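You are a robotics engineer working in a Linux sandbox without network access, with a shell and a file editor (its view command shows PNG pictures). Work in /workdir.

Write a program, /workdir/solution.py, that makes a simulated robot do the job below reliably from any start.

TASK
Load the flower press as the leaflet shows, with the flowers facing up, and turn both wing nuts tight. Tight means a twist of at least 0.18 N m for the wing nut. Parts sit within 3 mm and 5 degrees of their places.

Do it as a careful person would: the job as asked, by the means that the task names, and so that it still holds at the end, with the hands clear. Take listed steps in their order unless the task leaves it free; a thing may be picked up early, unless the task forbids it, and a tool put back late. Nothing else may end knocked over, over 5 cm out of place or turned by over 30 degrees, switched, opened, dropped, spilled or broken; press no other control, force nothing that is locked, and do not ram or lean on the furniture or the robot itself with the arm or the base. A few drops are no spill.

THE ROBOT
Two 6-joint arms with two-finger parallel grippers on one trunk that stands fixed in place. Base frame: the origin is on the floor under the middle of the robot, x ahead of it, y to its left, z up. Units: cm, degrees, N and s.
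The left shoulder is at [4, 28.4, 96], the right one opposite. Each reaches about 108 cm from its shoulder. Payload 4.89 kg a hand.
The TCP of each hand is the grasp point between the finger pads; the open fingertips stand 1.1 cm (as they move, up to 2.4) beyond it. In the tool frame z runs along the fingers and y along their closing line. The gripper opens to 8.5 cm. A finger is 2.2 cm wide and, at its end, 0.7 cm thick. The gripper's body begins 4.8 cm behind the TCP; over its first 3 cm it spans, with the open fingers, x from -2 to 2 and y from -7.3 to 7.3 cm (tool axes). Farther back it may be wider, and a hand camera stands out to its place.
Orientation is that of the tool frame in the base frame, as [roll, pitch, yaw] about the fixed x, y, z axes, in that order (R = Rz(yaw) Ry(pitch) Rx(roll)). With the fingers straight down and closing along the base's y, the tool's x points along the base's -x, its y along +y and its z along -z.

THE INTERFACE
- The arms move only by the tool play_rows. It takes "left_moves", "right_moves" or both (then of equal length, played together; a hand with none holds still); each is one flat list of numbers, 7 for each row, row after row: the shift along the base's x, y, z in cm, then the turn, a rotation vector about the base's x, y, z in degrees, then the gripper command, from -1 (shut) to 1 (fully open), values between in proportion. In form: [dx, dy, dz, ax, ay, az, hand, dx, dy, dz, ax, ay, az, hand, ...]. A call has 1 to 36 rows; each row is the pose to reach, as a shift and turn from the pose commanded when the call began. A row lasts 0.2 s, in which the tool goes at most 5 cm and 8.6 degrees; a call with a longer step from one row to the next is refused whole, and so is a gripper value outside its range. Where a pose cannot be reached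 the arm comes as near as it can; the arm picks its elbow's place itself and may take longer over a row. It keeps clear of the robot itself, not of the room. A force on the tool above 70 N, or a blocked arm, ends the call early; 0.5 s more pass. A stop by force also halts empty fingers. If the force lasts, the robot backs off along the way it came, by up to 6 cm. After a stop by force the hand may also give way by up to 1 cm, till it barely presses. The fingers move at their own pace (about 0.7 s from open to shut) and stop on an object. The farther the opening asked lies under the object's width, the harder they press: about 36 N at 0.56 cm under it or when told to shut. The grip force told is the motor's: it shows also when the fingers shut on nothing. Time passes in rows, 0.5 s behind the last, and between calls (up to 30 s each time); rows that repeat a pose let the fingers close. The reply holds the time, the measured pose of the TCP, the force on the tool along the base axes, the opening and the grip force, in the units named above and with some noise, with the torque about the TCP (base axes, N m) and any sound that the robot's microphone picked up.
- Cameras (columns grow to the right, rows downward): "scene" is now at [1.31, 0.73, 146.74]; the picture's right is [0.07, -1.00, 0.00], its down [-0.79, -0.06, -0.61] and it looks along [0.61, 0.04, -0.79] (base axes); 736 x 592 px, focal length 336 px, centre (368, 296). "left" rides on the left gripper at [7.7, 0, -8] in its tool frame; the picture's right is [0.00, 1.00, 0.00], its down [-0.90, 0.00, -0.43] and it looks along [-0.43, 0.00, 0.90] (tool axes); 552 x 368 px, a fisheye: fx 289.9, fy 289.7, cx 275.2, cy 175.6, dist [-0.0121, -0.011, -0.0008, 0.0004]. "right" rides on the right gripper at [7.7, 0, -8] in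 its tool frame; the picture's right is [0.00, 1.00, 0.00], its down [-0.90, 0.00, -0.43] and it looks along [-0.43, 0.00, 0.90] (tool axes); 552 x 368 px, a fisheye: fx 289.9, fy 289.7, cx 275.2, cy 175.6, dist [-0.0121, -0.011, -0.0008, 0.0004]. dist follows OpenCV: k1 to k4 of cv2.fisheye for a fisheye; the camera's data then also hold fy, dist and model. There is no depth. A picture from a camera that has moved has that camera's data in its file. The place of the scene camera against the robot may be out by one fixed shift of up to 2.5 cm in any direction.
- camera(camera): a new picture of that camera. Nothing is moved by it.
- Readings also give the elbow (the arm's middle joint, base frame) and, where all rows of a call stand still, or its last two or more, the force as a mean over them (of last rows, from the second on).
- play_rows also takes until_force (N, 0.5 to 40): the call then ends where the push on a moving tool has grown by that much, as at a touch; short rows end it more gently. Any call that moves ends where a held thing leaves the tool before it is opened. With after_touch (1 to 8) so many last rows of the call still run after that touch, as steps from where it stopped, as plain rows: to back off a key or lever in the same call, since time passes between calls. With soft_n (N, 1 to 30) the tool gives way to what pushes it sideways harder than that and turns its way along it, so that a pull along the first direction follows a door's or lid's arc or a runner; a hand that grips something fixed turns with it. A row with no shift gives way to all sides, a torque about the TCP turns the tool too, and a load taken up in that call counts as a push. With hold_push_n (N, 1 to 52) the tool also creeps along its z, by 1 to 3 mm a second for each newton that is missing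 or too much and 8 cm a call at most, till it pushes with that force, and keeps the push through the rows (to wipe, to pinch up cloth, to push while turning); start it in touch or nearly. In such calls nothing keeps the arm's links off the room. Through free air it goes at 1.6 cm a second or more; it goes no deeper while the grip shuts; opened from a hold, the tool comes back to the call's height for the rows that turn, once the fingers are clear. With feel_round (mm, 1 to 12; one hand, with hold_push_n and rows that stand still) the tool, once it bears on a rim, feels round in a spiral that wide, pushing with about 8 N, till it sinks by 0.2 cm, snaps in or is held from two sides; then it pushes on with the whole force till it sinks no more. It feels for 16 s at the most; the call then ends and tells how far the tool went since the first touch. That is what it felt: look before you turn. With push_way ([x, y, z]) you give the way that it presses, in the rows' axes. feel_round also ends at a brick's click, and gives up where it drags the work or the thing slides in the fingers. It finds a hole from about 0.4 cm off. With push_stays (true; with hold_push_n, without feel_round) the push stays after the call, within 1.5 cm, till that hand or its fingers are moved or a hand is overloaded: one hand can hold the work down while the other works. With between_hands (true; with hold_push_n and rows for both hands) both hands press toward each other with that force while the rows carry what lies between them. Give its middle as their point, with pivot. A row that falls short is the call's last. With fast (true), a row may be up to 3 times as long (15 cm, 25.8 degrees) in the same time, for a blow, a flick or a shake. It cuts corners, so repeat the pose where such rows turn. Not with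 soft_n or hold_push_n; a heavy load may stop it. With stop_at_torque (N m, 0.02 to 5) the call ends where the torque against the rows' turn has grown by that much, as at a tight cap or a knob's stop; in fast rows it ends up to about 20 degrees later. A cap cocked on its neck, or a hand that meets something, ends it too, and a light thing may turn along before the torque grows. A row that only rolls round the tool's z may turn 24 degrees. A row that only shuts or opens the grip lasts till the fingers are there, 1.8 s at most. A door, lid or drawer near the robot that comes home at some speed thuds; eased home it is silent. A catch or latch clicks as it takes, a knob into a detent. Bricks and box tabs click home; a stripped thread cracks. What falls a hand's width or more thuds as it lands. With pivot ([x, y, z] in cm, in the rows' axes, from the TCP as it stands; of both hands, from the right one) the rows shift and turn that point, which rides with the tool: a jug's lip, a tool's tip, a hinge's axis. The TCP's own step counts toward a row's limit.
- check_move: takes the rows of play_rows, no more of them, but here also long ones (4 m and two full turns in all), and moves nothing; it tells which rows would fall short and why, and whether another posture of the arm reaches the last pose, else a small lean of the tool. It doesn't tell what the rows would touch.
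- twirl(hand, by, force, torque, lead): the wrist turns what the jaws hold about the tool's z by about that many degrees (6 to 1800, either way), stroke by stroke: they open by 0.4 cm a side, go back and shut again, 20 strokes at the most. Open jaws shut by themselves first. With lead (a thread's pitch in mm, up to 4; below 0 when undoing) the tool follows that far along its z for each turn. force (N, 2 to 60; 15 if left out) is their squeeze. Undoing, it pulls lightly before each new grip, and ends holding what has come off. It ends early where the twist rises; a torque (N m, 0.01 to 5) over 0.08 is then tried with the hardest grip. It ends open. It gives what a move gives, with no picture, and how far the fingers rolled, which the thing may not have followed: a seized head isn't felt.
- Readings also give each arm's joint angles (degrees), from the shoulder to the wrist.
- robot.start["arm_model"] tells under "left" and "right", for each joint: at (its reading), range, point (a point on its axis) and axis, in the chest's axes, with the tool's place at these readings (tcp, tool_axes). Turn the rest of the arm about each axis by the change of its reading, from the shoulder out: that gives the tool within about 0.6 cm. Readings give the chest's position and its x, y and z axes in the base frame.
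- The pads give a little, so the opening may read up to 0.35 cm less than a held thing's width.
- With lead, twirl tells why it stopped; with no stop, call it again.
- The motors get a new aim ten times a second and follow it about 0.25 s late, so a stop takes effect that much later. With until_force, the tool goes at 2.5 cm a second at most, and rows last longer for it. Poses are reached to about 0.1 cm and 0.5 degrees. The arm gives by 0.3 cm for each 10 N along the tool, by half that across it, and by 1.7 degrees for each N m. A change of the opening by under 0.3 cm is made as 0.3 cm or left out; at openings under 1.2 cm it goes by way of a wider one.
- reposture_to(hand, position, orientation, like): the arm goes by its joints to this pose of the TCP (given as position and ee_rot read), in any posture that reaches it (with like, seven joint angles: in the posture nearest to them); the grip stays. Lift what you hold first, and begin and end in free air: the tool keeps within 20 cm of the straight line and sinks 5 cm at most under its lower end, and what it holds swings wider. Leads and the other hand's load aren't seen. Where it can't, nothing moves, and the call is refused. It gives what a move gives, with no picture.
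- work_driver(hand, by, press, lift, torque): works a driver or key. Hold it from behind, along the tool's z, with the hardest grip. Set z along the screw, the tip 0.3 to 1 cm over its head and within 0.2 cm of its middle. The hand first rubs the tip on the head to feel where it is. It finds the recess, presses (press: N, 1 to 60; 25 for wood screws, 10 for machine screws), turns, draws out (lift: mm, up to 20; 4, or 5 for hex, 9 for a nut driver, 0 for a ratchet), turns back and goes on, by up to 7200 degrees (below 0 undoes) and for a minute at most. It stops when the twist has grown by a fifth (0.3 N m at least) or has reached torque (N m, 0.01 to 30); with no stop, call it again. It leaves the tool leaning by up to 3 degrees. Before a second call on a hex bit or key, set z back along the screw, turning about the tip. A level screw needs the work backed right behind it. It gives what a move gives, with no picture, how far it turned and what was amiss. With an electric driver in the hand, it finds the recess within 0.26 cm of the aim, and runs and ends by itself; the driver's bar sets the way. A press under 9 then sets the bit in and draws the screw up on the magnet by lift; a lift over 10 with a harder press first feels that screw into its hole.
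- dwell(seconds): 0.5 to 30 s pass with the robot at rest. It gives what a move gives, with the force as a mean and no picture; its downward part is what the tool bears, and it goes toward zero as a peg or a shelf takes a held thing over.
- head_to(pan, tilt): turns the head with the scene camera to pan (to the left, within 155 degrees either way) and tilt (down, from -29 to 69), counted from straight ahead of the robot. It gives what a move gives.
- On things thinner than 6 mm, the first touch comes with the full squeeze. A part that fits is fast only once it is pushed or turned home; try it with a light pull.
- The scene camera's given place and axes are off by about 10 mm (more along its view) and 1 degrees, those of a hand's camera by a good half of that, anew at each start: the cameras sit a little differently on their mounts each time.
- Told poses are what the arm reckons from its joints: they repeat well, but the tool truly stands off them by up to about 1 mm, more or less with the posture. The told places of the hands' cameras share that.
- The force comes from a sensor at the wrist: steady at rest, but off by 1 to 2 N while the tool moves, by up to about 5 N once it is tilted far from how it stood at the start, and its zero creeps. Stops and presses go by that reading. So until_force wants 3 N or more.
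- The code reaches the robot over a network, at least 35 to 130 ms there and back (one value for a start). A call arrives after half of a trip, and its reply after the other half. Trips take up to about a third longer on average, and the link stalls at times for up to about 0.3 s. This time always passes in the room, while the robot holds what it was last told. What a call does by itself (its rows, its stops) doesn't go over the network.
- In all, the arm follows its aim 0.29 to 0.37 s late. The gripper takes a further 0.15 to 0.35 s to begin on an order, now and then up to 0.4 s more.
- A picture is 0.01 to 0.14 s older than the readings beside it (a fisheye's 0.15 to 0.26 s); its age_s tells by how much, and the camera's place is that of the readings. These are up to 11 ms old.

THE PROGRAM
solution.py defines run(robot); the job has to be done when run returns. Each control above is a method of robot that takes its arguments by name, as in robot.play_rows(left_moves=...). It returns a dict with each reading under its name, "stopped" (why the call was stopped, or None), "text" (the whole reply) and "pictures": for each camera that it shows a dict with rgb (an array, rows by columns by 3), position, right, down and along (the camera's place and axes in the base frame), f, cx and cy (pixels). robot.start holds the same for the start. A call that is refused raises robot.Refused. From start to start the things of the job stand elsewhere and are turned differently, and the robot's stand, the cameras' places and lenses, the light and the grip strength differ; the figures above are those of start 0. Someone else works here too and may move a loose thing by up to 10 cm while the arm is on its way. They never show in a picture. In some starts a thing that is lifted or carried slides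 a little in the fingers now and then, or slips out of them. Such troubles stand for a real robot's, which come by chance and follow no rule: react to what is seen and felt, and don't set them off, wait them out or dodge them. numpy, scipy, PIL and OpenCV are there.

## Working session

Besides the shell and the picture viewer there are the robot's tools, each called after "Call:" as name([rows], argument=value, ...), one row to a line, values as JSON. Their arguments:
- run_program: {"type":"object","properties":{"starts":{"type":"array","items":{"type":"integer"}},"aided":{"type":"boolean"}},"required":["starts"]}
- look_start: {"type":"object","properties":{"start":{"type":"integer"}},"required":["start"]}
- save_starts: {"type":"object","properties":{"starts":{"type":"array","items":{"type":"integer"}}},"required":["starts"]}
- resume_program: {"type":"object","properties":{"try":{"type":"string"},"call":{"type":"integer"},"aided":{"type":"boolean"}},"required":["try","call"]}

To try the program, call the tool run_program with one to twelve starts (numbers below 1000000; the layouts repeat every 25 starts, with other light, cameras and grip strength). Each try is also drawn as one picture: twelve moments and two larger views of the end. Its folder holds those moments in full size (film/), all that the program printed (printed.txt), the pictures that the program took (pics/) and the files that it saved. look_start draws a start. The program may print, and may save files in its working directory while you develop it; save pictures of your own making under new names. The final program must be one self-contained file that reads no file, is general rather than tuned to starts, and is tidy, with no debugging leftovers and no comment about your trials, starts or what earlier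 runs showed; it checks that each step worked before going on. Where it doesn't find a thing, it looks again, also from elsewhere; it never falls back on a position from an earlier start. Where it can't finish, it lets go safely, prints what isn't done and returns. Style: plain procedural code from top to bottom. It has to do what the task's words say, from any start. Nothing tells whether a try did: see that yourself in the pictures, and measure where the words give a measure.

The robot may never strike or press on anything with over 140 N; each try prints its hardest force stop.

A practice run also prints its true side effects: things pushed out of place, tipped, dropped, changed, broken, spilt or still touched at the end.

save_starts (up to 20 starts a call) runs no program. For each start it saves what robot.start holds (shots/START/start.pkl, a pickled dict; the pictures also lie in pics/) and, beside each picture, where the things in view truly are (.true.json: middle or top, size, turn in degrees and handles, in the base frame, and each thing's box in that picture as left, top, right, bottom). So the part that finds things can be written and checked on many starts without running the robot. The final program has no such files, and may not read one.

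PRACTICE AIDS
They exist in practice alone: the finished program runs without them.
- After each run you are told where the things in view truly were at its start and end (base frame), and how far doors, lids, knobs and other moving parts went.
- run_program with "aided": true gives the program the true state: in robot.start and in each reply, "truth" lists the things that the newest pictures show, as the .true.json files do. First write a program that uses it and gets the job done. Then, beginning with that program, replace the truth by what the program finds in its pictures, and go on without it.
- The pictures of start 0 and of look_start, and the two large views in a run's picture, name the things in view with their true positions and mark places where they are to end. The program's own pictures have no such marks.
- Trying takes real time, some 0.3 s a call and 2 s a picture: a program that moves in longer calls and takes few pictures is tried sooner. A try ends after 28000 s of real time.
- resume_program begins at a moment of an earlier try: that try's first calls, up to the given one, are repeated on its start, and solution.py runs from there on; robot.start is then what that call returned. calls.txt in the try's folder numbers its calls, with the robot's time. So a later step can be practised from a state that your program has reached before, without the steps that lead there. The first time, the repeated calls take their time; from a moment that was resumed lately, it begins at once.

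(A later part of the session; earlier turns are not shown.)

```bash
cd /workdir && cat src/e_survey.py src/f_grip.py
```

```text
# ---------------------------------------------------------------- finding the kit

def cards_in(view, centre, radius):
    """The layers that a picture shows around a point, with their tops at about that point's height."""
    cards = []
    for pose in find_oblongs(view, centre, radius, BLOTTER):
        kind = kind_of(view, pose, BLOTTER)
        if kind:
            guesses = [pose @ shift(X * along) for along in (0, 0.9, -0.9)]
            pose, share = best_fit([view], guesses, card_outline(kind), (2, 2, 0.8, 2, 2, 5), needed=100)
            if share > 0.88 and kind_of(view, pose, size_of(kind)) == kind:
                sight = place(pose) - place(view.pose)
                cards.append(SimpleNamespace(kind=kind, pose=pose, lost=False, merit=-sight[2] / norm(sight) ** 2))
    return cards


def fit_base(view, pose, height_freedom=0.1):
    """Fits the outline of the press, as far as the layers on it and a held part leave it in sight."""
    held = [] if W.held is None else [box(view.tool @ W.held.grip @ shift(-Z * 0.2), size_of(W.held.kind) + 0.4)]
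    freedom = (2, 2, height_freedom, 0.02, 0.02, 5)
    for outline, reaches, margin in ((press_outline, (0.6, 0.35), -0.2), (base_outline, (0.2, 0.12), 0.4)):
        view.covers = held + [box(pose, (*BLOTTER[:2] + margin, stack_height() - 0.05))] * bool(W.stack)
        pose, share = fit([view], pose, outline, freedom, reaches, needed=24, apart=True)
    view.covers = held
    if W.stack:
        share = min(share, 0.15 + fit([view], pose, top_outline, freedom, (0.25, 0.12), needed=24)[1])
    view.covers = []
    return level(place(pose), yaw_of(pose)), share


def base_near(view, pose, height_freedom=0.1):
    """The best fit of the press from first guesses round a pose."""
    best = pose, -1.0
    for aside in tries_round(0.45)[1:6]:
        if best[1] < 0.9:
            best = max(best, fit_base(view, pose @ shift(aside), height_freedom), key=lambda found: found[1])
    return best


def base_in(view, centre, radius):
    """The pose of the press's base, if a picture shows it, or the layer on top of it, around a point."""
    best = None, 0.72
    for size in [BASE] + [np.append(BLOTTER[:2], stack_height())] * bool(W.stack):
        for guess in find_oblongs(view, centre * (1, 1, 0) + Z * (W.top + size[2]), radius, size, least=2.2):
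            if best[1] < 0.9 and all(norm(place(guess) - place(rack)) > 8 for rack in W.racks):
                pose, share = base_near(view, guess, 0.3 if W.stack else 0.8)
                if share > best[1] and (W.stack or kind_of(view, pose, BASE) == "plate"):
                    best = pose, share
    return best[0]


def note_base(pose):
    """Takes over a measured pose, keeping the base's way round."""
    W.base = level((*place(pose)[:2], W.top), yaw_of(pose) + 180 * (pose[:3, 0] @ W.base[:3, 0] < 0))
    W.astray = False
    survey_obstacles()


def search_base(hand):
    """Looks for the press from higher and higher up."""
    for height in (26, 30, 34, 40):
        with suppress(Trouble):
            view = look_at(hand, place(W.base), height, yaws_from(hand) + 70, None if W.held else FULL_OPEN)
            pose = base_in(view, place(W.base), height - 8)
            if pose is not None:
                return note_base(pose)
    raise Trouble("the press is not in sight")


def note_cards(view):
    """Adds the layers that a picture shows to what is known; of two sightings of one, the closer counts."""
    for card in cards_in(view, place(view.pose) * (1, 1, 0) + Z * (W.top + RAIL[2] + BLOTTER[2]), 48):
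        same = [known for known in W.loose if norm(place(known.pose) - place(card.pose)) < 6]
        if all(card.merit > known.merit for known in same):
            W.loose = [known for known in W.loose if all(known is not one for one in same)] + [card]


def facing(pose):
    """The same oblong's pose with its y axis pointing away from the robot."""
    return pose if pose[:2, 1] @ place(pose)[:2] > 0 else pose @ twist(Z * 180)


def find_cards():
    """Looks from high up, from more and more places, till all layers are seen; gives the views."""
    scene = W.robot.start["pictures"]["scene"]
    eye, along = np.array(scene["position"]), np.array(scene["along"])
    centre = eye + along * (W.top - eye[2]) / min(along[2], -0.5)
    views = [make_view(W.robot.start["pictures"][hand], hand) for hand in HANDS]
    for W.top in W.top + np.array([0, -4, 4, -8, 8, 0]):
        for view in views:
            note_cards(view)
        if W.loose:
            break
    for count, (side, ahead) in enumerate([(20, 0), (0, 12), (0, -12), (32, -10), (32, 10), (10, 20)]):
        for hand in HANDS:
            yaw = yaw_of(facing(W.loose[0].pose)) if W.loose else -90 - 30 * count
            target = carried(level(centre, yaw), (-side * W.arm[hand].side, ahead, 0))
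            with suppress(Trouble):
                views.append(look_at(hand, target, 40, yaw + 90 + np.array([0, 30, -30]), FULL_OPEN))
                note_cards(views[-1])
        if all(len(loose(kind)) >= ORDER.count(kind) for kind in ORDER):
            return views
    raise Trouble("not all layers are in sight")


def lay_out_board():
    """The layers' racks fill the board's corners: that gives the board's place. The press stands between them."""
    cards = [card for kind in set(ORDER)
             for card in sorted(loose(kind), key=lambda card: -card.merit)[:ORDER.count(kind)]]
    heading = np.degrees(np.angle(sum(np.exp(2j * np.radians(yaw_of(card.pose))) for card in cards))) / 2
    spots = carried(twist(-Z * heading), [place(card.pose) for card in cards])
    middle = carried(twist(Z * heading), (spots.min(0) + spots.max(0)) / 2)
    W.board = facing(level((*middle[:2], W.top), heading))
    for card in cards:
        yaw = yaw_of(card.pose) + 180 * (card.pose[:3, 0] @ W.board[:3, 0] < 0)
        card.pose = level((*place(card.pose)[:2], W.top + RAIL[2]), yaw)
    W.loose, W.racks = cards, [card.pose for card in cards]
    W.base = W.board
    search_base(nearer_hand(place(W.board)))


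def adjust(hand, seen):
    """Fits the camera's seat on its hand and the layers' poses together to the edges seen."""
    def residuals(trial):
        for view, _, _ in seen:
            view.pose = view.told @ nudge(trial[1:7])
        poses = {index: W.loose[index].pose @ nudge(trial[7 + 6 * rank:]) for rank, index in enumerate(used)}
        return trial[0] + np.concatenate([misses(view, poses[index], edges) for view, index, edges in seen])

    used = sorted({index for _, index, _ in seen})
    freedom = np.array([0.3, 0.5, 0.5, 0.5, 0.6, 0.6, 0.6] + [2, 2, 2, 0.1, 0.1, 3] * len(used))
    free = np.concatenate([[0], W.mount[hand], np.zeros(6 * len(used))])
    for scale in (8.0, 2.0, 0.7):
        free = descend(residuals, free, freedom, np.concatenate([edges.sizes for _, _, edges in seen]), scale)
    W.mount[hand] = free[1:7]
    for rank, index in enumerate(used):
        W.loose[index].pose = W.loose[index].pose @ nudge(free[7 + 6 * rank:])
    return [W.loose[index] for index in used]


def cards_seen(hand, views, centre):
    """The edges of the known layers around a point in each of the views."""
    seen = []
    for view in views:
        view.pose = view.told @ nudge(W.mount[hand])
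        found = cards_in(view, centre + Z * BLOTTER[2], 14)
        for index, card in enumerate(W.loose):
            if norm(place(card.pose) - centre) < 12:
                same = [one.pose for one in found if norm(place(one.pose) - place(card.pose)) < 3.5]
                guess = shift(place(same[0])) @ axes(card.pose) if same else card.pose
                pose, share = fit([view], guess, card_outline(card.kind), (2, 2, 1, 2, 2, 3), needed=90)
                if share > 0.9:
                    seen.append((view, index, crossings(view, pose, card_outline(card.kind), 0.12)))
    return seen


def calibrate(hand):
    """Finds how a camera sits on its hand from views of some layers in many poses; gives the board's height."""
    def discomfort(card):
        return (abs(norm((place(card.pose) - W.arm[hand].root)[:2]) - 55)
                + 1.5 * abs(carried(inv(W.board), place(card.pose))[1] + 3) + 30 * (card.kind == "plate"))

    for card in sorted(W.loose, key=discomfort)[:4]:
        centre, views = place(card.pose), []
        heading = yaw_ahead(hand, centre)
        for yaw, tilt, height in ((140, -22, 17), (90, 14, 20), (45, -24, 24), (0, 18, 17), (0, -20, 15),
                                  (-45, 0, 22), (-90, -24, 16), (-140, 12, 22)):
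            with suppress(Trouble):
                views.append(look_at(hand, centre, height, heading + yaw + np.array([0, 20, -20]), FULL_OPEN,
                                     ahead=18, tilts=(tilt, 0)))
        for enough in (2, 3, 6):
            seen = cards_seen(hand, views, centre)
            if len({id(view) for view, _, _ in seen}) < enough:
                break
            used = adjust(hand, seen)
        else:
            return min(one.pose[2, 3] for one in used) - RAIL[2]
    raise Trouble(f"the {hand} camera could not be calibrated")


def survey():
    """Finds the board, the base and the layers, and calibrates both hand cameras on them."""
    views = find_cards()
    lay_out_board()
    W.top = np.mean([calibrate(hand) for hand in HANDS])
    for card in W.loose:
        card.merit /= 2
    for view in views:
        view.pose = view.told @ nudge(W.mount[view.hand])
        note_cards(view)
    lay_out_board()


# ---------------------------------------------------------------- taking and placing

def holding(hand, width, tolerance=0.3):
    return abs(opening(hand) - width) < tolerance and W.reply[hand + "_gripper_force"] > 4


def underside(thing):
    return carried(thing.pose, shape_of(thing.kind))[:, 2].min()


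def room_at(points, thing):
    """How far each point is from all that stands higher than a thing lies, up to 5 cm."""
    standing = [(pose, half) for pose, half in things_on_board(but=thing)
                if pose[2, 3] + np.abs(pose[2, :3]) @ half > underside(thing) + 0.3]
    return np.minimum(gaps(points, standing), 5) if standing else np.full(len(points), 5.0)


def grip_cost(hand, thing, grasp, spread, rise=7.0):
    """How hard a grasp is for the arm, how tight for the open fingers, and whether it has failed before."""
    cost = strain_at(hand, grasp, rise)
    if np.isinf(cost):
        return cost
    room = room_at(np.vstack([carried(grasp @ shift(-Z * back), fingers(spread)) for back in (0, 1.5, 3)]), thing).min()
    failed = sum(norm(place(grasp) - place(one)) < 1 and norm(turn_of(inv(one) @ grasp)) < 12 for one in W.missed)
    return cost + 3 * failed + 3 * max(0, 0.7 - room) if room > 0.15 else np.inf


def take(hand, thing, grasp, spread, width, approach=Z):
    """Comes in on a thing along a direction, feeling for what it lies on; grips it, checks that and lifts it."""
    W.spread = spread
    W.missed.append(grasp)
    travel(hand, shift(approach * 3) @ grasp, spread)
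    settle(hand, shift(approach * 1.5) @ grasp)
    advance, clear = (tip(width) - tip(spread)) * -(grasp[:3, 2] @ approach), 0.0
    if move(hand, shift(-approach * (advance + 0.2)) @ grasp, step=0.15, until_force=4):
        clear = max(0.0, (place(measured(hand)) - place(grasp)) @ approach + advance + 0.02)
        if clear > advance + 0.8:
            raise Trouble(f"the fingers met something on the way to the {thing.kind}")
    if clear and thing.kind == "washer":
        # Only tips that bear on the ground catch so low a rim; one that is caught askew would shoot out of a hard grip.
        lift(hand, -0.1)
        set_opening(hand, width - 0.15)
        if not -0.06 < opening(hand) - width < 0.015:
            raise Trouble("the fingers did not catch the washer's rim")
    else:
        settle(hand, shift(approach * clear) @ grasp)
    set_opening(hand, max(0.0, width - 0.8))
    if not holding(hand, width):
        raise Trouble(f"the fingers did not get hold of the {thing.kind}")
    W.missed.pop()
    short = place(inv(measured(hand)) @ grasp) * (1, 0, 1)
    thing.grip, thing.width, W.held = shift(short) @ inv(grasp) @ thing.pose, width, thing
    forget(thing)
    lift(hand, 3)
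    if not holding(hand, width):
        raise Trouble(f"the {thing.kind} has slipped out")


def let_go(hand, retreat=Z * 4):
    """Opens the hand and draws it back; what it held is a loose part again."""
    if W.held is not None:
        W.held.pose = measured(hand) @ W.held.grip
        W.loose.append(W.held)
        W.held, W.let_go_at = None, swing_and_yaw(measured(hand))[1]
        survey_obstacles()
    set_opening(hand, max(W.spread, W.width[hand]))
    move(hand, shift(retreat) @ W.aim[hand])


def lower_onto(hand, goal, floor):
    """Lowers the held thing to its goal, or till the fingertips are just over the floor beside it."""
    pose = goal @ inv(W.held.grip)
    lowest = carried(pose, fingers(opening(hand)))[:, 2].min()
    if move(hand, shift(Z * max(0.03, floor + 0.12 - lowest)) @ pose, step=0.3, until_force=8):
        lift(hand, 0.1)


def free_places(kind, attitudes, but=None):
    """Clear places on the board for a part in the given attitudes, cheap where they are near the press's front."""
    wanted = np.array([np.clip(carried(inv(W.board), place(W.base))[0], -8, 8), -8, 0])
    spots = carried(W.board, list(product(np.arange(-33, 34, 3), np.arange(-12, 13, 3), [0])))
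    clear = gaps(spots, things_on_board(but))
    places = []
    for spot, room in zip(spots[clear > 3.5], clear[clear > 3.5]):
        cost = norm(carried(inv(W.board), spot) - wanted) / 12 + max(0, 7 - room) / 3
        places += [(cost, shift(spot - Z * carried(attitude, shape_of(kind))[:, 2].min()) @ attitude)
                   for attitude in attitudes]
    return sorted(places, key=lambda option: option[0])


def best_place(hand, thing, grip, places, spread):
    """The cheapest of the places that the hand can bring a thing to with a grip; a nut has to be taken up there again."""
    best = np.inf, None
    for cost, pose in places:
        there = SimpleNamespace(kind=thing.kind, pose=pose)
        if cost < best[0]:
            cost += grip_cost(hand, there, pose @ inv(grip), spread, 5)
        if cost < best[0] and thing.kind == "nut":
            there.pose = level(place(pose), yaw_of(pose)) if tilt_of(pose) < 45 else pose
            cost += min(10, cheapest(hub_grasps(there) if tilt_of(pose) < 45 else wing_grasps(there))[0] / 2)
        best = cheapest([best, (cost, pose)])
    return best


def empty_racks():
    return [rack @ twist(Z * way) for rack, way in product(W.racks, (0, 180))
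            if all(norm(place(rack) - place(card.pose)) > 7.5 for card in loose(*ORDER))]


def set_down(hand, goal=None, retreat=Z * 4):
    """Puts the held thing down at a goal, else a layer on an empty rack and a small part on a free place."""
    thing = W.held
    if goal is None:
        attitude = axes(measured(hand) @ thing.grip)
        if thing.kind == "nut" and tilt_of(attitude) > 45:
            attitude = min((twist(X * 90) @ twist(Z * 19 * side) for side in SIDES),
                           key=lambda lying: tilt_of(lying @ inv(thing.grip)))
        attitudes = [twist(Z * yaw) @ attitude for yaw in range(0, 360, 30)]
        places = [(0, rack) for rack in empty_racks()] if thing.kind in ORDER else free_places(thing.kind, attitudes)
        _, goal = best_place(hand, thing, thing.grip, places, W.spread)
        if goal is None:
            raise Trouble(f"there is no place to put the {thing.kind} down")
    travel(hand, shift(Z * 2) @ goal @ inv(thing.grip))
    settle(hand, shift(Z * 1.2) @ goal @ inv(thing.grip))
    lower_onto(hand, goal, W.top)
    let_go(hand, retreat)


def press_flat(hand, point):
    """Pushes a part that hangs cocked down to a point, with room for a bolt between the fingers; True if it goes."""
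    gap = 1.0
    _, pose = cheapest((strain_at(hand, pose) + wrist_cost(hand, pose), pose)
                       for pose in (shift(point + Z * tip(gap)) @ down(yaw) for yaw in range(0, 360, 30)))
    travel(hand, shift(Z * 3) @ pose, gap)
    settle(hand, shift(Z * 2) @ pose)
    move(hand, shift(-Z * 0.3) @ pose, step=0.15, until_force=12)
    left = measured(hand)[2, 3] - pose[2, 3]
    lift(hand, 4)
    return abs(left) < 0.25


def misses_at(thing):
    return sum(norm((place(grasp) - place(thing.pose))[:2]) < 3 + size_of(thing.kind)[0] / 2 for grasp in W.missed)


def drag_clear(thing):
    """Draws a part that can't be gripped where it lies to a freer place, under the shut fingertips."""
    points, plans = carried(thing.pose, shape_of(thing.kind)), []
    top = carried(thing.pose, Z * 0.3) + Z * 0.7 * (thing.kind == "nut")
    for way in ring(12):
        rooms = np.array([room_at(points + far * way, thing) for far in (1, 2.5, 4)])
        cost = norm(top + 4 * way - place(W.base)) / 2 - rooms.min(1).sum() - 3 * rooms.mean()
        for hand, yaw in product(HANDS, range(0, 360, 45)):
            pose = shift(top + 0.3 * way + Z * tip(0.0)) @ down(yaw)
            plans.append((cost + grip_cost(hand, thing, pose, 0.0, 4) + strain(hand, shift(4 * way) @ pose), hand, pose, way))
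    cost, hand, pose, way = cheapest(plans)
    if np.isinf(cost):
        give_up_on(thing)
        raise Trouble(f"the {thing.kind} is out of reach")
    W.missed.append(pose)
    travel(hand, shift(Z * (points[:, 2].max() - top[2] + 1.5)) @ pose, 0.0)
    if move(hand, shift(-Z * 0.9) @ pose, step=0.2, until_force=4):
        move(hand, shift(4 * way) @ W.aim[hand], step=0.4, hold_push_n=5)
        thing.pose = shift(4 * way) @ thing.pose
    lift(hand, 4)
    return False


# ---------------------------------------------------------------- aiming at the press

def measure_base(hand, view):
    """Updates the base's pose from a picture; if it has been moved, finds it and says so."""
    pose, share = base_near(view, W.base)
    off = norm((place(pose) - place(W.base))[:2])
    W.astray = share < (0.5 if off < 0.25 else 0.7)
    moved = W.astray or off > 0.5
    if not W.astray:
        note_base(pose)
    elif W.held is not None and W.held.kind in ORDER:
        raise Trouble("the press is not at its place")
    else:
        search_base(hand)
    return moved


def sight_base(hand):
    """Measures the base from close above, across its length so that a held layer leaves its ends in sight."""
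    for _ in range(3):
        yaws = sorted(yaw_of(W.base) + np.array([90, -90]), key=lambda yaw: -cosd(yaw - swing_and_yaw(W.aim[hand])[1]))
        view = look_at(hand, place(W.base) + Z * BASE[2], 17, yaws, ahead=13)
        if not measure_base(hand, view):
            return view
    raise Trouble("the press does not stay in its place")


def check_grip(view):
    """Measures where the held thing sits now; it may have slid or swung between the pads."""
    thing = W.held
    if not holding(view.hand, thing.width):
        raise Trouble(f"the {thing.kind} has slipped out")
    if thing.kind == "nut":
        pose, share = nut_in_hand(view, view.tool @ thing.grip)
    elif thing.kind == "washer":
        pose, share = best_fit([view], [view.tool @ thing.grip @ shift(X * slide) for slide in (0, 0.4, -0.4)],
                               washer_outline, (0.5, 0.05, 0.02, 0.05, 0.3, 0.01), reaches=(0.3, 0.2, 0.1), needed=16)
    else:
        pads = Z * (tip(thing.width) - 0.3)
        guesses = [view.tool @ shift(pads + X * slide) @ twist(Y * pitch) @ shift(-pads) @ thing.grip for pitch, slide in
                   ((0, 0), (5, 0), (-5, 0), (0, 0.5), (0, -0.5), (11, 0), (-11, 0), (18, 0), (-18, 0))]
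        pose, share = best_fit([view], guesses, card_outline(thing.kind), (0.5, 0.2, 0.3, 0.1, 4, 1),
                               reaches=(0.4, 0.25, 0.12))
    if share > 0.6:
        thing.grip = inv(view.tool) @ pose
    elif thing.kind in ORDER:
        raise Trouble(f"the held {thing.kind} layer can't be made out")


def line_up(hand, seat):
    """Brings the held thing to a pose given in the base's frame, after a fresh look at both."""
    check_grip(sight_base(hand))
    over = W.base @ seat @ inv(W.held.grip)
    travel(hand, shift(Z * 1.5) @ over)
    settle(hand, over)


def tries_round(step):
    """Offsets to try one after the other: none, twice, then rings around."""
    return np.vstack([np.zeros((2, 3)), step * ring(4)[[0, 2, 1, 3]], 1.8 * step * ring(8)[1::2]])
```

```bash
cd /workdir && cat src/g_layers.py src/h_washers.py
```

```text
# ---------------------------------------------------------------- the layers

CARD_SPREAD = 7.2


def card_grip(card, yaw, tilt=0.0, lean=0.0, offset=0.0):
    """The tool's pose in a layer's frame for a grip across its width, as deep as the board allows."""
    room = card.pose[2, 3] - W.top + 0.05 - 1.1 * abs(sind(tilt)) - 3.4 * abs(sind(lean))
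    depth = min(0.75 - size_of(card.kind)[2], room)
    return level(-Z * depth, yaw) @ shift(X * (offset - 1.0)) @ down(0, tilt, lean) @ shift(-Z * tip(BLOTTER[1]))


def on_rack(card):
    return tilt_of(card.pose) < 2.5 and any(
        abs(off[0]) < 3 and abs(off[1]) < 1.5 and abs(off[2]) < 0.25
        for off in (carried(inv(rack), place(card.pose)) for rack in W.racks))


def on_stack(card):
    """Whether a layer has both its holes on the bolts and is too far down to be taken alone."""
    off = inv(W.base) @ card.pose
    return norm(place(off)[:2]) < 0.6 and abs(off[1, 0]) < sind(3) and abs(off[2, 3] - stack_height()) < 0.6


def plan_direct(card):
    """The best way to carry a layer straight onto the bolts: cost, hand, grip and the way round.

    A blotter that lies flat is pinched best with the corners of tilted fingers.
    """
    best = np.inf, None, None, None
    liked = 0 if on_rack(card) or card.kind == "plate" else 16
    for offset, tilt, hand, yaw in product((0, -2.5, 2.5, -5, 5), (0, -8, 8, -16, 16), HANDS, (0, 180)):
        grip = card_grip(card, yaw, tilt, 0, offset)
        cost = abs(abs(tilt) - liked) / 6 + abs(offset) + 0.3 * (hand != W.worker)
        if cost < best[0]:
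            cost += grip_cost(hand, card, card.pose @ grip, CARD_SPREAD)
            for way in (0, 180):
                there = strain_at(hand, W.base @ level(Z * stack_height(), way) @ grip, 9)
                best = cheapest([best, (cost + there + (way != W.way), hand, grip, way)])
    return best


def plan_staging(card):
    """The best way to bring a far layer to an empty rack first: cost, hand, grip and that rack."""
    racks = [(plan_direct(SimpleNamespace(kind=card.kind, pose=rack))[0], rack) for rack in empty_racks()]
    best = np.inf, None, None, None
    for lean, offset, tilt, hand, yaw in product((0, -5, 5), (0, -3, -5, 4, 7), (0, -10, 10, -20, 20, -27), HANDS, (0, 180)):
        grip = card_grip(card, yaw, tilt, lean, offset)
        cost = 4 + abs(tilt) / 12 + abs(lean) / 3 + abs(offset) / 4
        cost += grip_cost(hand, card, card.pose @ grip, CARD_SPREAD, 4) if cost < best[0] else np.inf
        for onward, rack in racks:
            if cost + onward < best[0]:
                best = cheapest([best, (cost + onward + strain_at(hand, rack @ grip), hand, grip, rack)])
    return best


def note_card(card, pose):
    """Takes over a measured pose, keeping the layer's way round."""
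    pose = pose @ twist(Z * 180 * (pose[:3, 0] @ card.pose[:3, 0] < 0))
    card.pose, card.lost = pose if tilt_of(pose) > 2.5 else level(place(pose), yaw_of(pose)), False
    survey_obstacles()


def fit_card(view, card, guesses):
    """A layer's pose near the guesses, however it leans, and the share of its outline seen; none if of another kind."""
    outline = card_outline(card.kind)
    pose, share = best_fit([view], guesses, outline, (2, 2, 0.5, 0.5, 2, 5))
    if share < 0.9 or not on_rack(SimpleNamespace(pose=pose)):
        leaning = [guess @ twist(lean) for lean in (0 * X, 10 * Y, -10 * Y, 14 * X, -14 * X) for guess in (pose, guesses[0])]
        pose, share = best_fit([view], leaning, outline, (2, 2, 1.5, 8, 8, 5), reaches=(0.8, 0.5, 0.3, 0.2, 0.12), needed=90)
    return pose, share * (kind_of(view, pose, size_of(card.kind)) == card.kind)


def spot_card(card, view, centre, radius, enough=0.85):
    """Looks through a picture for a layer, wherever it may lie; True if it is there."""
    known = [one.pose for one in loose(*ORDER) if one is not card]
    known += [W.base @ shift(Z * (stack_height() - BLOTTER[2]))] * (W.stack[-1:] == [card.kind])
    best = None, 0.0
    for height in (1.4, 0.4, 2.7, 4.0, 5.5):
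        for guess in find_oblongs(view, centre * (1, 1, 0) + Z * (W.top + height), radius, BLOTTER, least=2.2):
            if best[1] < 0.9 and kind_of(view, guess, BLOTTER) == card.kind:
                pose, share = fit_card(view, card, [guess @ shift(X * along) for along in (0, 0.9, -0.9)])
                if all(norm(place(pose) - place(one)) > 1.5 or abs(pose[:3, 0] @ one[:3, 1]) > 0.2 for one in known):
                    best = max(best, (pose, share), key=lambda found: found[1])
    if best[1] > enough:
        note_card(card, best[0])
    return best[1] > enough


def search_card(card):
    """Looks for a layer that is not where it was, first nearby from several sides and then all over the board."""
    targets = [place(card.pose)] * 3 + list(carried(W.board, list(product((0, -24, 24), (-6, 6), [0]))))
    for count, target in enumerate(targets):
        hand = nearer_hand(target)
        with suppress(Trouble):
            view = look_at(hand, target, 30, yaws_from(hand) + 60, FULL_OPEN)
            if spot_card(card, view, target, 22, 0.85 if count < 2 else 0.72):
                return
    raise Trouble(f"the {card.kind} layer is not in sight")


def sight_card(hand, card, grasp):
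    """Measures a layer from close above; True if it lies where it was thought to."""
    before = card.pose
    yaws = swing_and_yaw(grasp)[1] + np.array([0, 30, -30, 180, 90, -90])
    view = look_at(hand, place(card.pose), 19, yaws, FULL_OPEN, ahead=22)
    pose, share = fit_card(view, card, [card.pose @ shift(aside) for aside in tries_round(0.7)[1:6]])
    if share > (0.85 if on_rack(card) else 0.7):
        note_card(card, pose)
        return norm(place(card.pose) - place(before)) < 1.5 and norm(turn_of(inv(before) @ card.pose)) < 8
    card.lost = not spot_card(card, view, place(card.pose), 12)
    return False


def thread_card(hand, way):
    """Puts the held layer's holes over the bolts and lets it down onto the stack."""
    for aside in tries_round(0.13)[:6]:
        line_up(hand, level(aside + Z * (BOLT_TOP + 0.5), way))
        grip, over = W.held.grip, W.aim[hand]
        if not lift(hand, -1.5, step=0.1, until_force=10):
            check_grip(look(hand))
            if abs(turn_of(inv(grip) @ W.held.grip)[1]) < 2.5:
                W.held.grip = grip
                lower_onto(hand, shift(Z * (stack_height() - BOLT_TOP - 0.5)) @ over @ grip, W.top + stack_height())
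                W.spread = 6.8
                let_go(hand, Z * 6)
                return
        move(hand, shift(Z * 3) @ over, step=1.0)
    raise Trouble("the layer's holes miss the bolts")


def confirm_card(hand, card, way):
    """Checks from above that the layer lies flat on the stack, and counts it as loaded."""
    seat = level(Z * stack_height(), way)
    view = look_at(hand, place(W.base @ seat), 19, None, FULL_OPEN, ahead=22)
    W.stack.append(card.kind)
    try:
        if measure_base(hand, view):
            view = look_at(hand, place(W.base @ seat), 19, None, FULL_OPEN, ahead=22)
        pose, share = fit([view], W.base @ seat, card_outline(card.kind), (1, 1, 0.5, 0.5, 2, 3), (0.25, 0.2, 0.12))
        off = inv(W.base @ seat) @ pose
        if share < 0.6 or norm(place(off)[:2]) > 0.35 or abs(off[2, 3]) > 0.5 or tilt_of(off) > 2.5:
            raise Trouble(f"the {card.kind} layer does not lie on the stack")
    except Trouble:
        W.stack.pop()
        card.lost = True
        raise
    W.way = way
    forget(card)


def load_layer(kind):
    """One go at bringing a layer of a kind onto the stack; False if it only got nearer."""
    for card in loose(kind):
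        if card.lost:
            search_card(card)
        if on_stack(card):
            top = carried(W.base, Z * (stack_height() + size_of(kind)[2]))
            card.lost = not press_flat(nearer_hand(top), top)
            if not card.lost:
                W.stack.append(kind)
                forget(card)
                survey_obstacles()
            return not card.lost
    cards = [card for card in loose(kind) if not on_rack(card)] or loose(kind)
    plans = [(*plan_direct(card), card, True) for card in cards]
    if cheapest(plans)[0] > 4:
        plans += [(*plan_staging(card), card, False) for card in cards]
    cost, hand, grip, goal, card, direct = cheapest(plans)
    if np.isinf(cost) or (misses_at(card) % 3 == 2 and not on_rack(card)):
        card.lost = True
        return drag_clear(card)
    if not sight_card(hand, card, card.pose @ grip):
        return False
    take(hand, card, card.pose @ grip, CARD_SPREAD, BLOTTER[1])
    if direct:
        thread_card(hand, goal)
        confirm_card(hand, card, goal)
    else:
        set_down(hand, goal)
    return direct


# ---------------------------------------------------------------- the washers

WASHER_SPREAD, WASHER_FLATS = 3.0, 2.05


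def small_spots(view, spots_in, centre):
    """Where a picture shows small parts: on top of the press, and on or beside the board around a point."""
    on_press = spots_in(view, carried(W.base, Z * (stack_height() + 0.4)), 12)
    on_board = spots_in(view, centre * (1, 1, 0) + Z * (W.top + 0.7), 24)
    return ([spot for spot in on_press if all(np.abs(carried(inv(W.base), spot)[:2]) < PLATE[:2] / 2 + 0.3)]
            + [spot for spot in on_board if all(np.abs(carried(inv(W.board), spot)[:2]) < BOARD / 2 + (8, 3.5))])


def note_small(view, centre):
    """Adds the washers and nuts that a picture shows around a point, unless they are known or already fitted."""
    for kind, spots_in, fitted in (("washer", washer_spots, W.washers), ("nut", nut_spots, W.nuts)):
        for spot in small_spots(view, spots_in, centre):
            taken = [bolt(side, BOLT_TOP) for side in fitted] + [place(one.pose) for one in loose(kind)]
            sight = (spot - place(view.pose)) / norm(spot - place(view.pose))
            if all(norm(np.cross(point - spot, sight)) > 2.5 for point in taken):
                W.loose.append(SimpleNamespace(kind=kind, pose=shift(spot - Z * size_of(kind)[2] / 2), lost=False, hand=None))
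    survey_obstacles()


def find_small(kind):
    """A loose washer or nut; looks where one was lost, then over the board from more and more sides."""
    def doubts(thing):
        return sum(norm((place(thing.pose) - dud)[:2]) < 2 for dud in W.duds)

    lost = [place(thing.pose) for thing in loose(kind) if thing.lost]
    W.loose = [thing for thing in W.loose if not (thing.lost and thing.kind == kind)]
    spots = [(14, -8, 0), (-14, -8, 0), (0, 10, 0), (28, 8, 0), (-28, 8, 0), (28, -12, 0), (-28, -12, 0)]
    for count, target in enumerate(lost + list(carried(W.board, spots))):
        if count >= len(lost) and any(doubts(thing) < 2 for thing in loose(kind)):
            break
        hand = nearer_hand(target)
        with suppress(Trouble):
            note_small(look_at(hand, target, 28, yaws_from(hand) + 45, FULL_OPEN), target)
    if not loose(kind):
        raise Trouble(f"no loose {kind} is in sight")
    return min(loose(kind), key=lambda thing: 100 * doubts(thing) + norm(place(thing.pose) - place(W.aim[W.worker])))


def give_up_on(thing):
    """A thing is not at its place: it has to be searched for."""
    W.duds.append(place(thing.pose))
    thing.lost = True
    return False


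def sight_washer(hand, washer, yaw):
    """Measures a washer from two sides, however it leans; False if it is not near its place."""
    views = look_round(hand, place(washer.pose), yaw, (90, 0))
    centre = pinpoint(views, washer_spots, place(washer.pose))
    guesses = [washer.pose] + ([] if centre is None else [shift(centre)])
    guesses += [shift(place(guesses[-1]) + Z * 0.3) @ twist(28 * way) for way in ring(6)]
    for view in views:
        view.covers = [box(W.base, BASE - 0.2), box(W.base, (*PLATE[:2], stack_height() - 0.4))]
    pose, share = best_fit(views, guesses, washer_outline, (1, 1, 1, 20, 20, 0.01), reaches=(0.4, 0.25, 0.12))
    if share < 0.7:
        return give_up_on(washer)
    washer.pose = pose if tilt_of(pose) > 11 else shift(place(pose))
    survey_obstacles()
    return True


def washer_grip(tilt):
    """The tool's pose in a washer's frame for a grip across it; tilted fingers take it with their lower corner."""
    corner = np.clip(tilt / 20, -1, 1)
    return shift(Z * (0.12 * abs(corner) - 0.42)) @ down(0, tilt) @ shift((-1.1 * corner, 0, -tip(WASHER_FLATS)))


def on_peg(washer):
    return 0.5 < washer.pose[2, 3] - W.top < 1.2 and tilt_of(washer.pose) < 1


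def plan_washer(washer, side):
    """The best way to bring a washer onto a bolt: cost, hand, the grip's heading and tilt, the heading at the bolt.

    Fingers that point back let the camera see the washer from above, and only tilted ones can pinch one that lies flat.
    The rim holds best at every 45 degrees from where it was last held; each miss moves that on by a third.
    """
    def cost_here(yaw):
        grasp = washer.pose @ twist(Z * yaw) @ washer_grip(tilt)
        return grip_cost(hand, washer, grasp, WASHER_SPREAD, 4) + wrist_cost(hand, grasp) + 8 * abs(grasp[2, 1])

    best = np.inf, None, None, None, None
    seat = W.base @ shift((side * BOLT_X, 0, stack_height()))
    first = yaw_of(W.board) + 22.5 if on_peg(washer) else W.let_go_at + 15 * misses_at(washer)
    yaws = first - yaw_of(washer.pose) + np.arange(0, 360, 45)
    tilts = (-35, -45, -26, 0, 26) if on_peg(washer) else (-45, -33, -55, -22, 33, 45)
    for (rank, tilt), hand in product(enumerate(tilts), HANDS):
        cost = rank + 0.3 * (hand != W.worker)
        if cost < best[0]:
            here = cheapest((cost_here(yaw), yaw) for yaw in yaws)
            there = cheapest((strain_at(hand, seat @ twist(Z * yaw) @ washer_grip(tilt)) + abs(cosd(yaw)), yaw)
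                             for yaw in range(0, 360, 30))
            best = cheapest([best, (cost + here[0] + there[0], hand, here[1], tilt, there[1])])
    return best


def thread_washer(hand, side, yaw):
    """Lets the held washer down over a bolt; where it meets the bolt's end, the hand feels round for the hole."""
    def threaded():
        return (measured(hand) @ W.held.grip)[2, 3] < W.top + BOLT_TOP - 0.27

    for aside in tries_round(0.2)[:6]:
        line_up(hand, level(aside + (side * BOLT_X, 0, BOLT_TOP + 0.4), yaw))
        tips = carried(W.aim[hand], fingers(WASHER_FLATS))[:, 2].min()
        if lift(hand, W.top + stack_height() + 0.06 - tips, step=0.06, until_force=4) and not threaded():
            play(hand, [W.aim[hand]], rest=1, hold_push_n=4, feel_round=3, push_way=[0, 0, -1])
        if threaded() or not holding(hand, WASHER_FLATS):
            let_go(hand)
            return
        lift(hand, 2.5, step=1.0)
    raise Trouble("the washer misses the bolt")


def fit_washer(side):
    """One go at putting a washer on a bolt; False if it has to be tried again."""
    washer = find_small("washer")
    cost, hand, yaw, _, _ = plan_washer(washer, side)
    if np.isinf(cost):
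        hand, yaw = nearer_hand(place(washer.pose)), 0
    if not sight_washer(hand, washer, yaw):
        return False
    if norm((place(washer.pose) - bolt(side, 0))[:2]) > 0.45:
        cost, hand, yaw, tilt, yaw_there = plan_washer(washer, side)
        if on_peg(washer):
            W.pegs.append(place(washer.pose) * (1, 1, 0) + Z * W.top)
        if np.isinf(cost) or (not on_peg(washer) and (cost > 8 or misses_at(washer) % 5 == 4)):
            return drag_clear(washer)
        washer.pose = washer.pose @ twist(Z * yaw)
        take(hand, washer, washer.pose @ washer_grip(tilt), WASHER_SPREAD, WASHER_FLATS)
        thread_washer(hand, side, yaw_there)
        washer.pose = shift(bolt(side, stack_height()))
        if not sight_washer(hand, washer, swing_and_yaw(W.aim[hand])[1] - 90):
            return False
    off = place(washer.pose) - bolt(side, stack_height())
    if norm(off[:2]) > 0.45:
        return False
    if abs(off[2]) > 0.3 or tilt_of(washer.pose) > 16:
        press_flat(hand, bolt(side, stack_height() + WASHER[2]))
        washer.pose = shift(bolt(side, stack_height()))
        return False
    W.washers.append(side)
    forget(washer)
    return True
```

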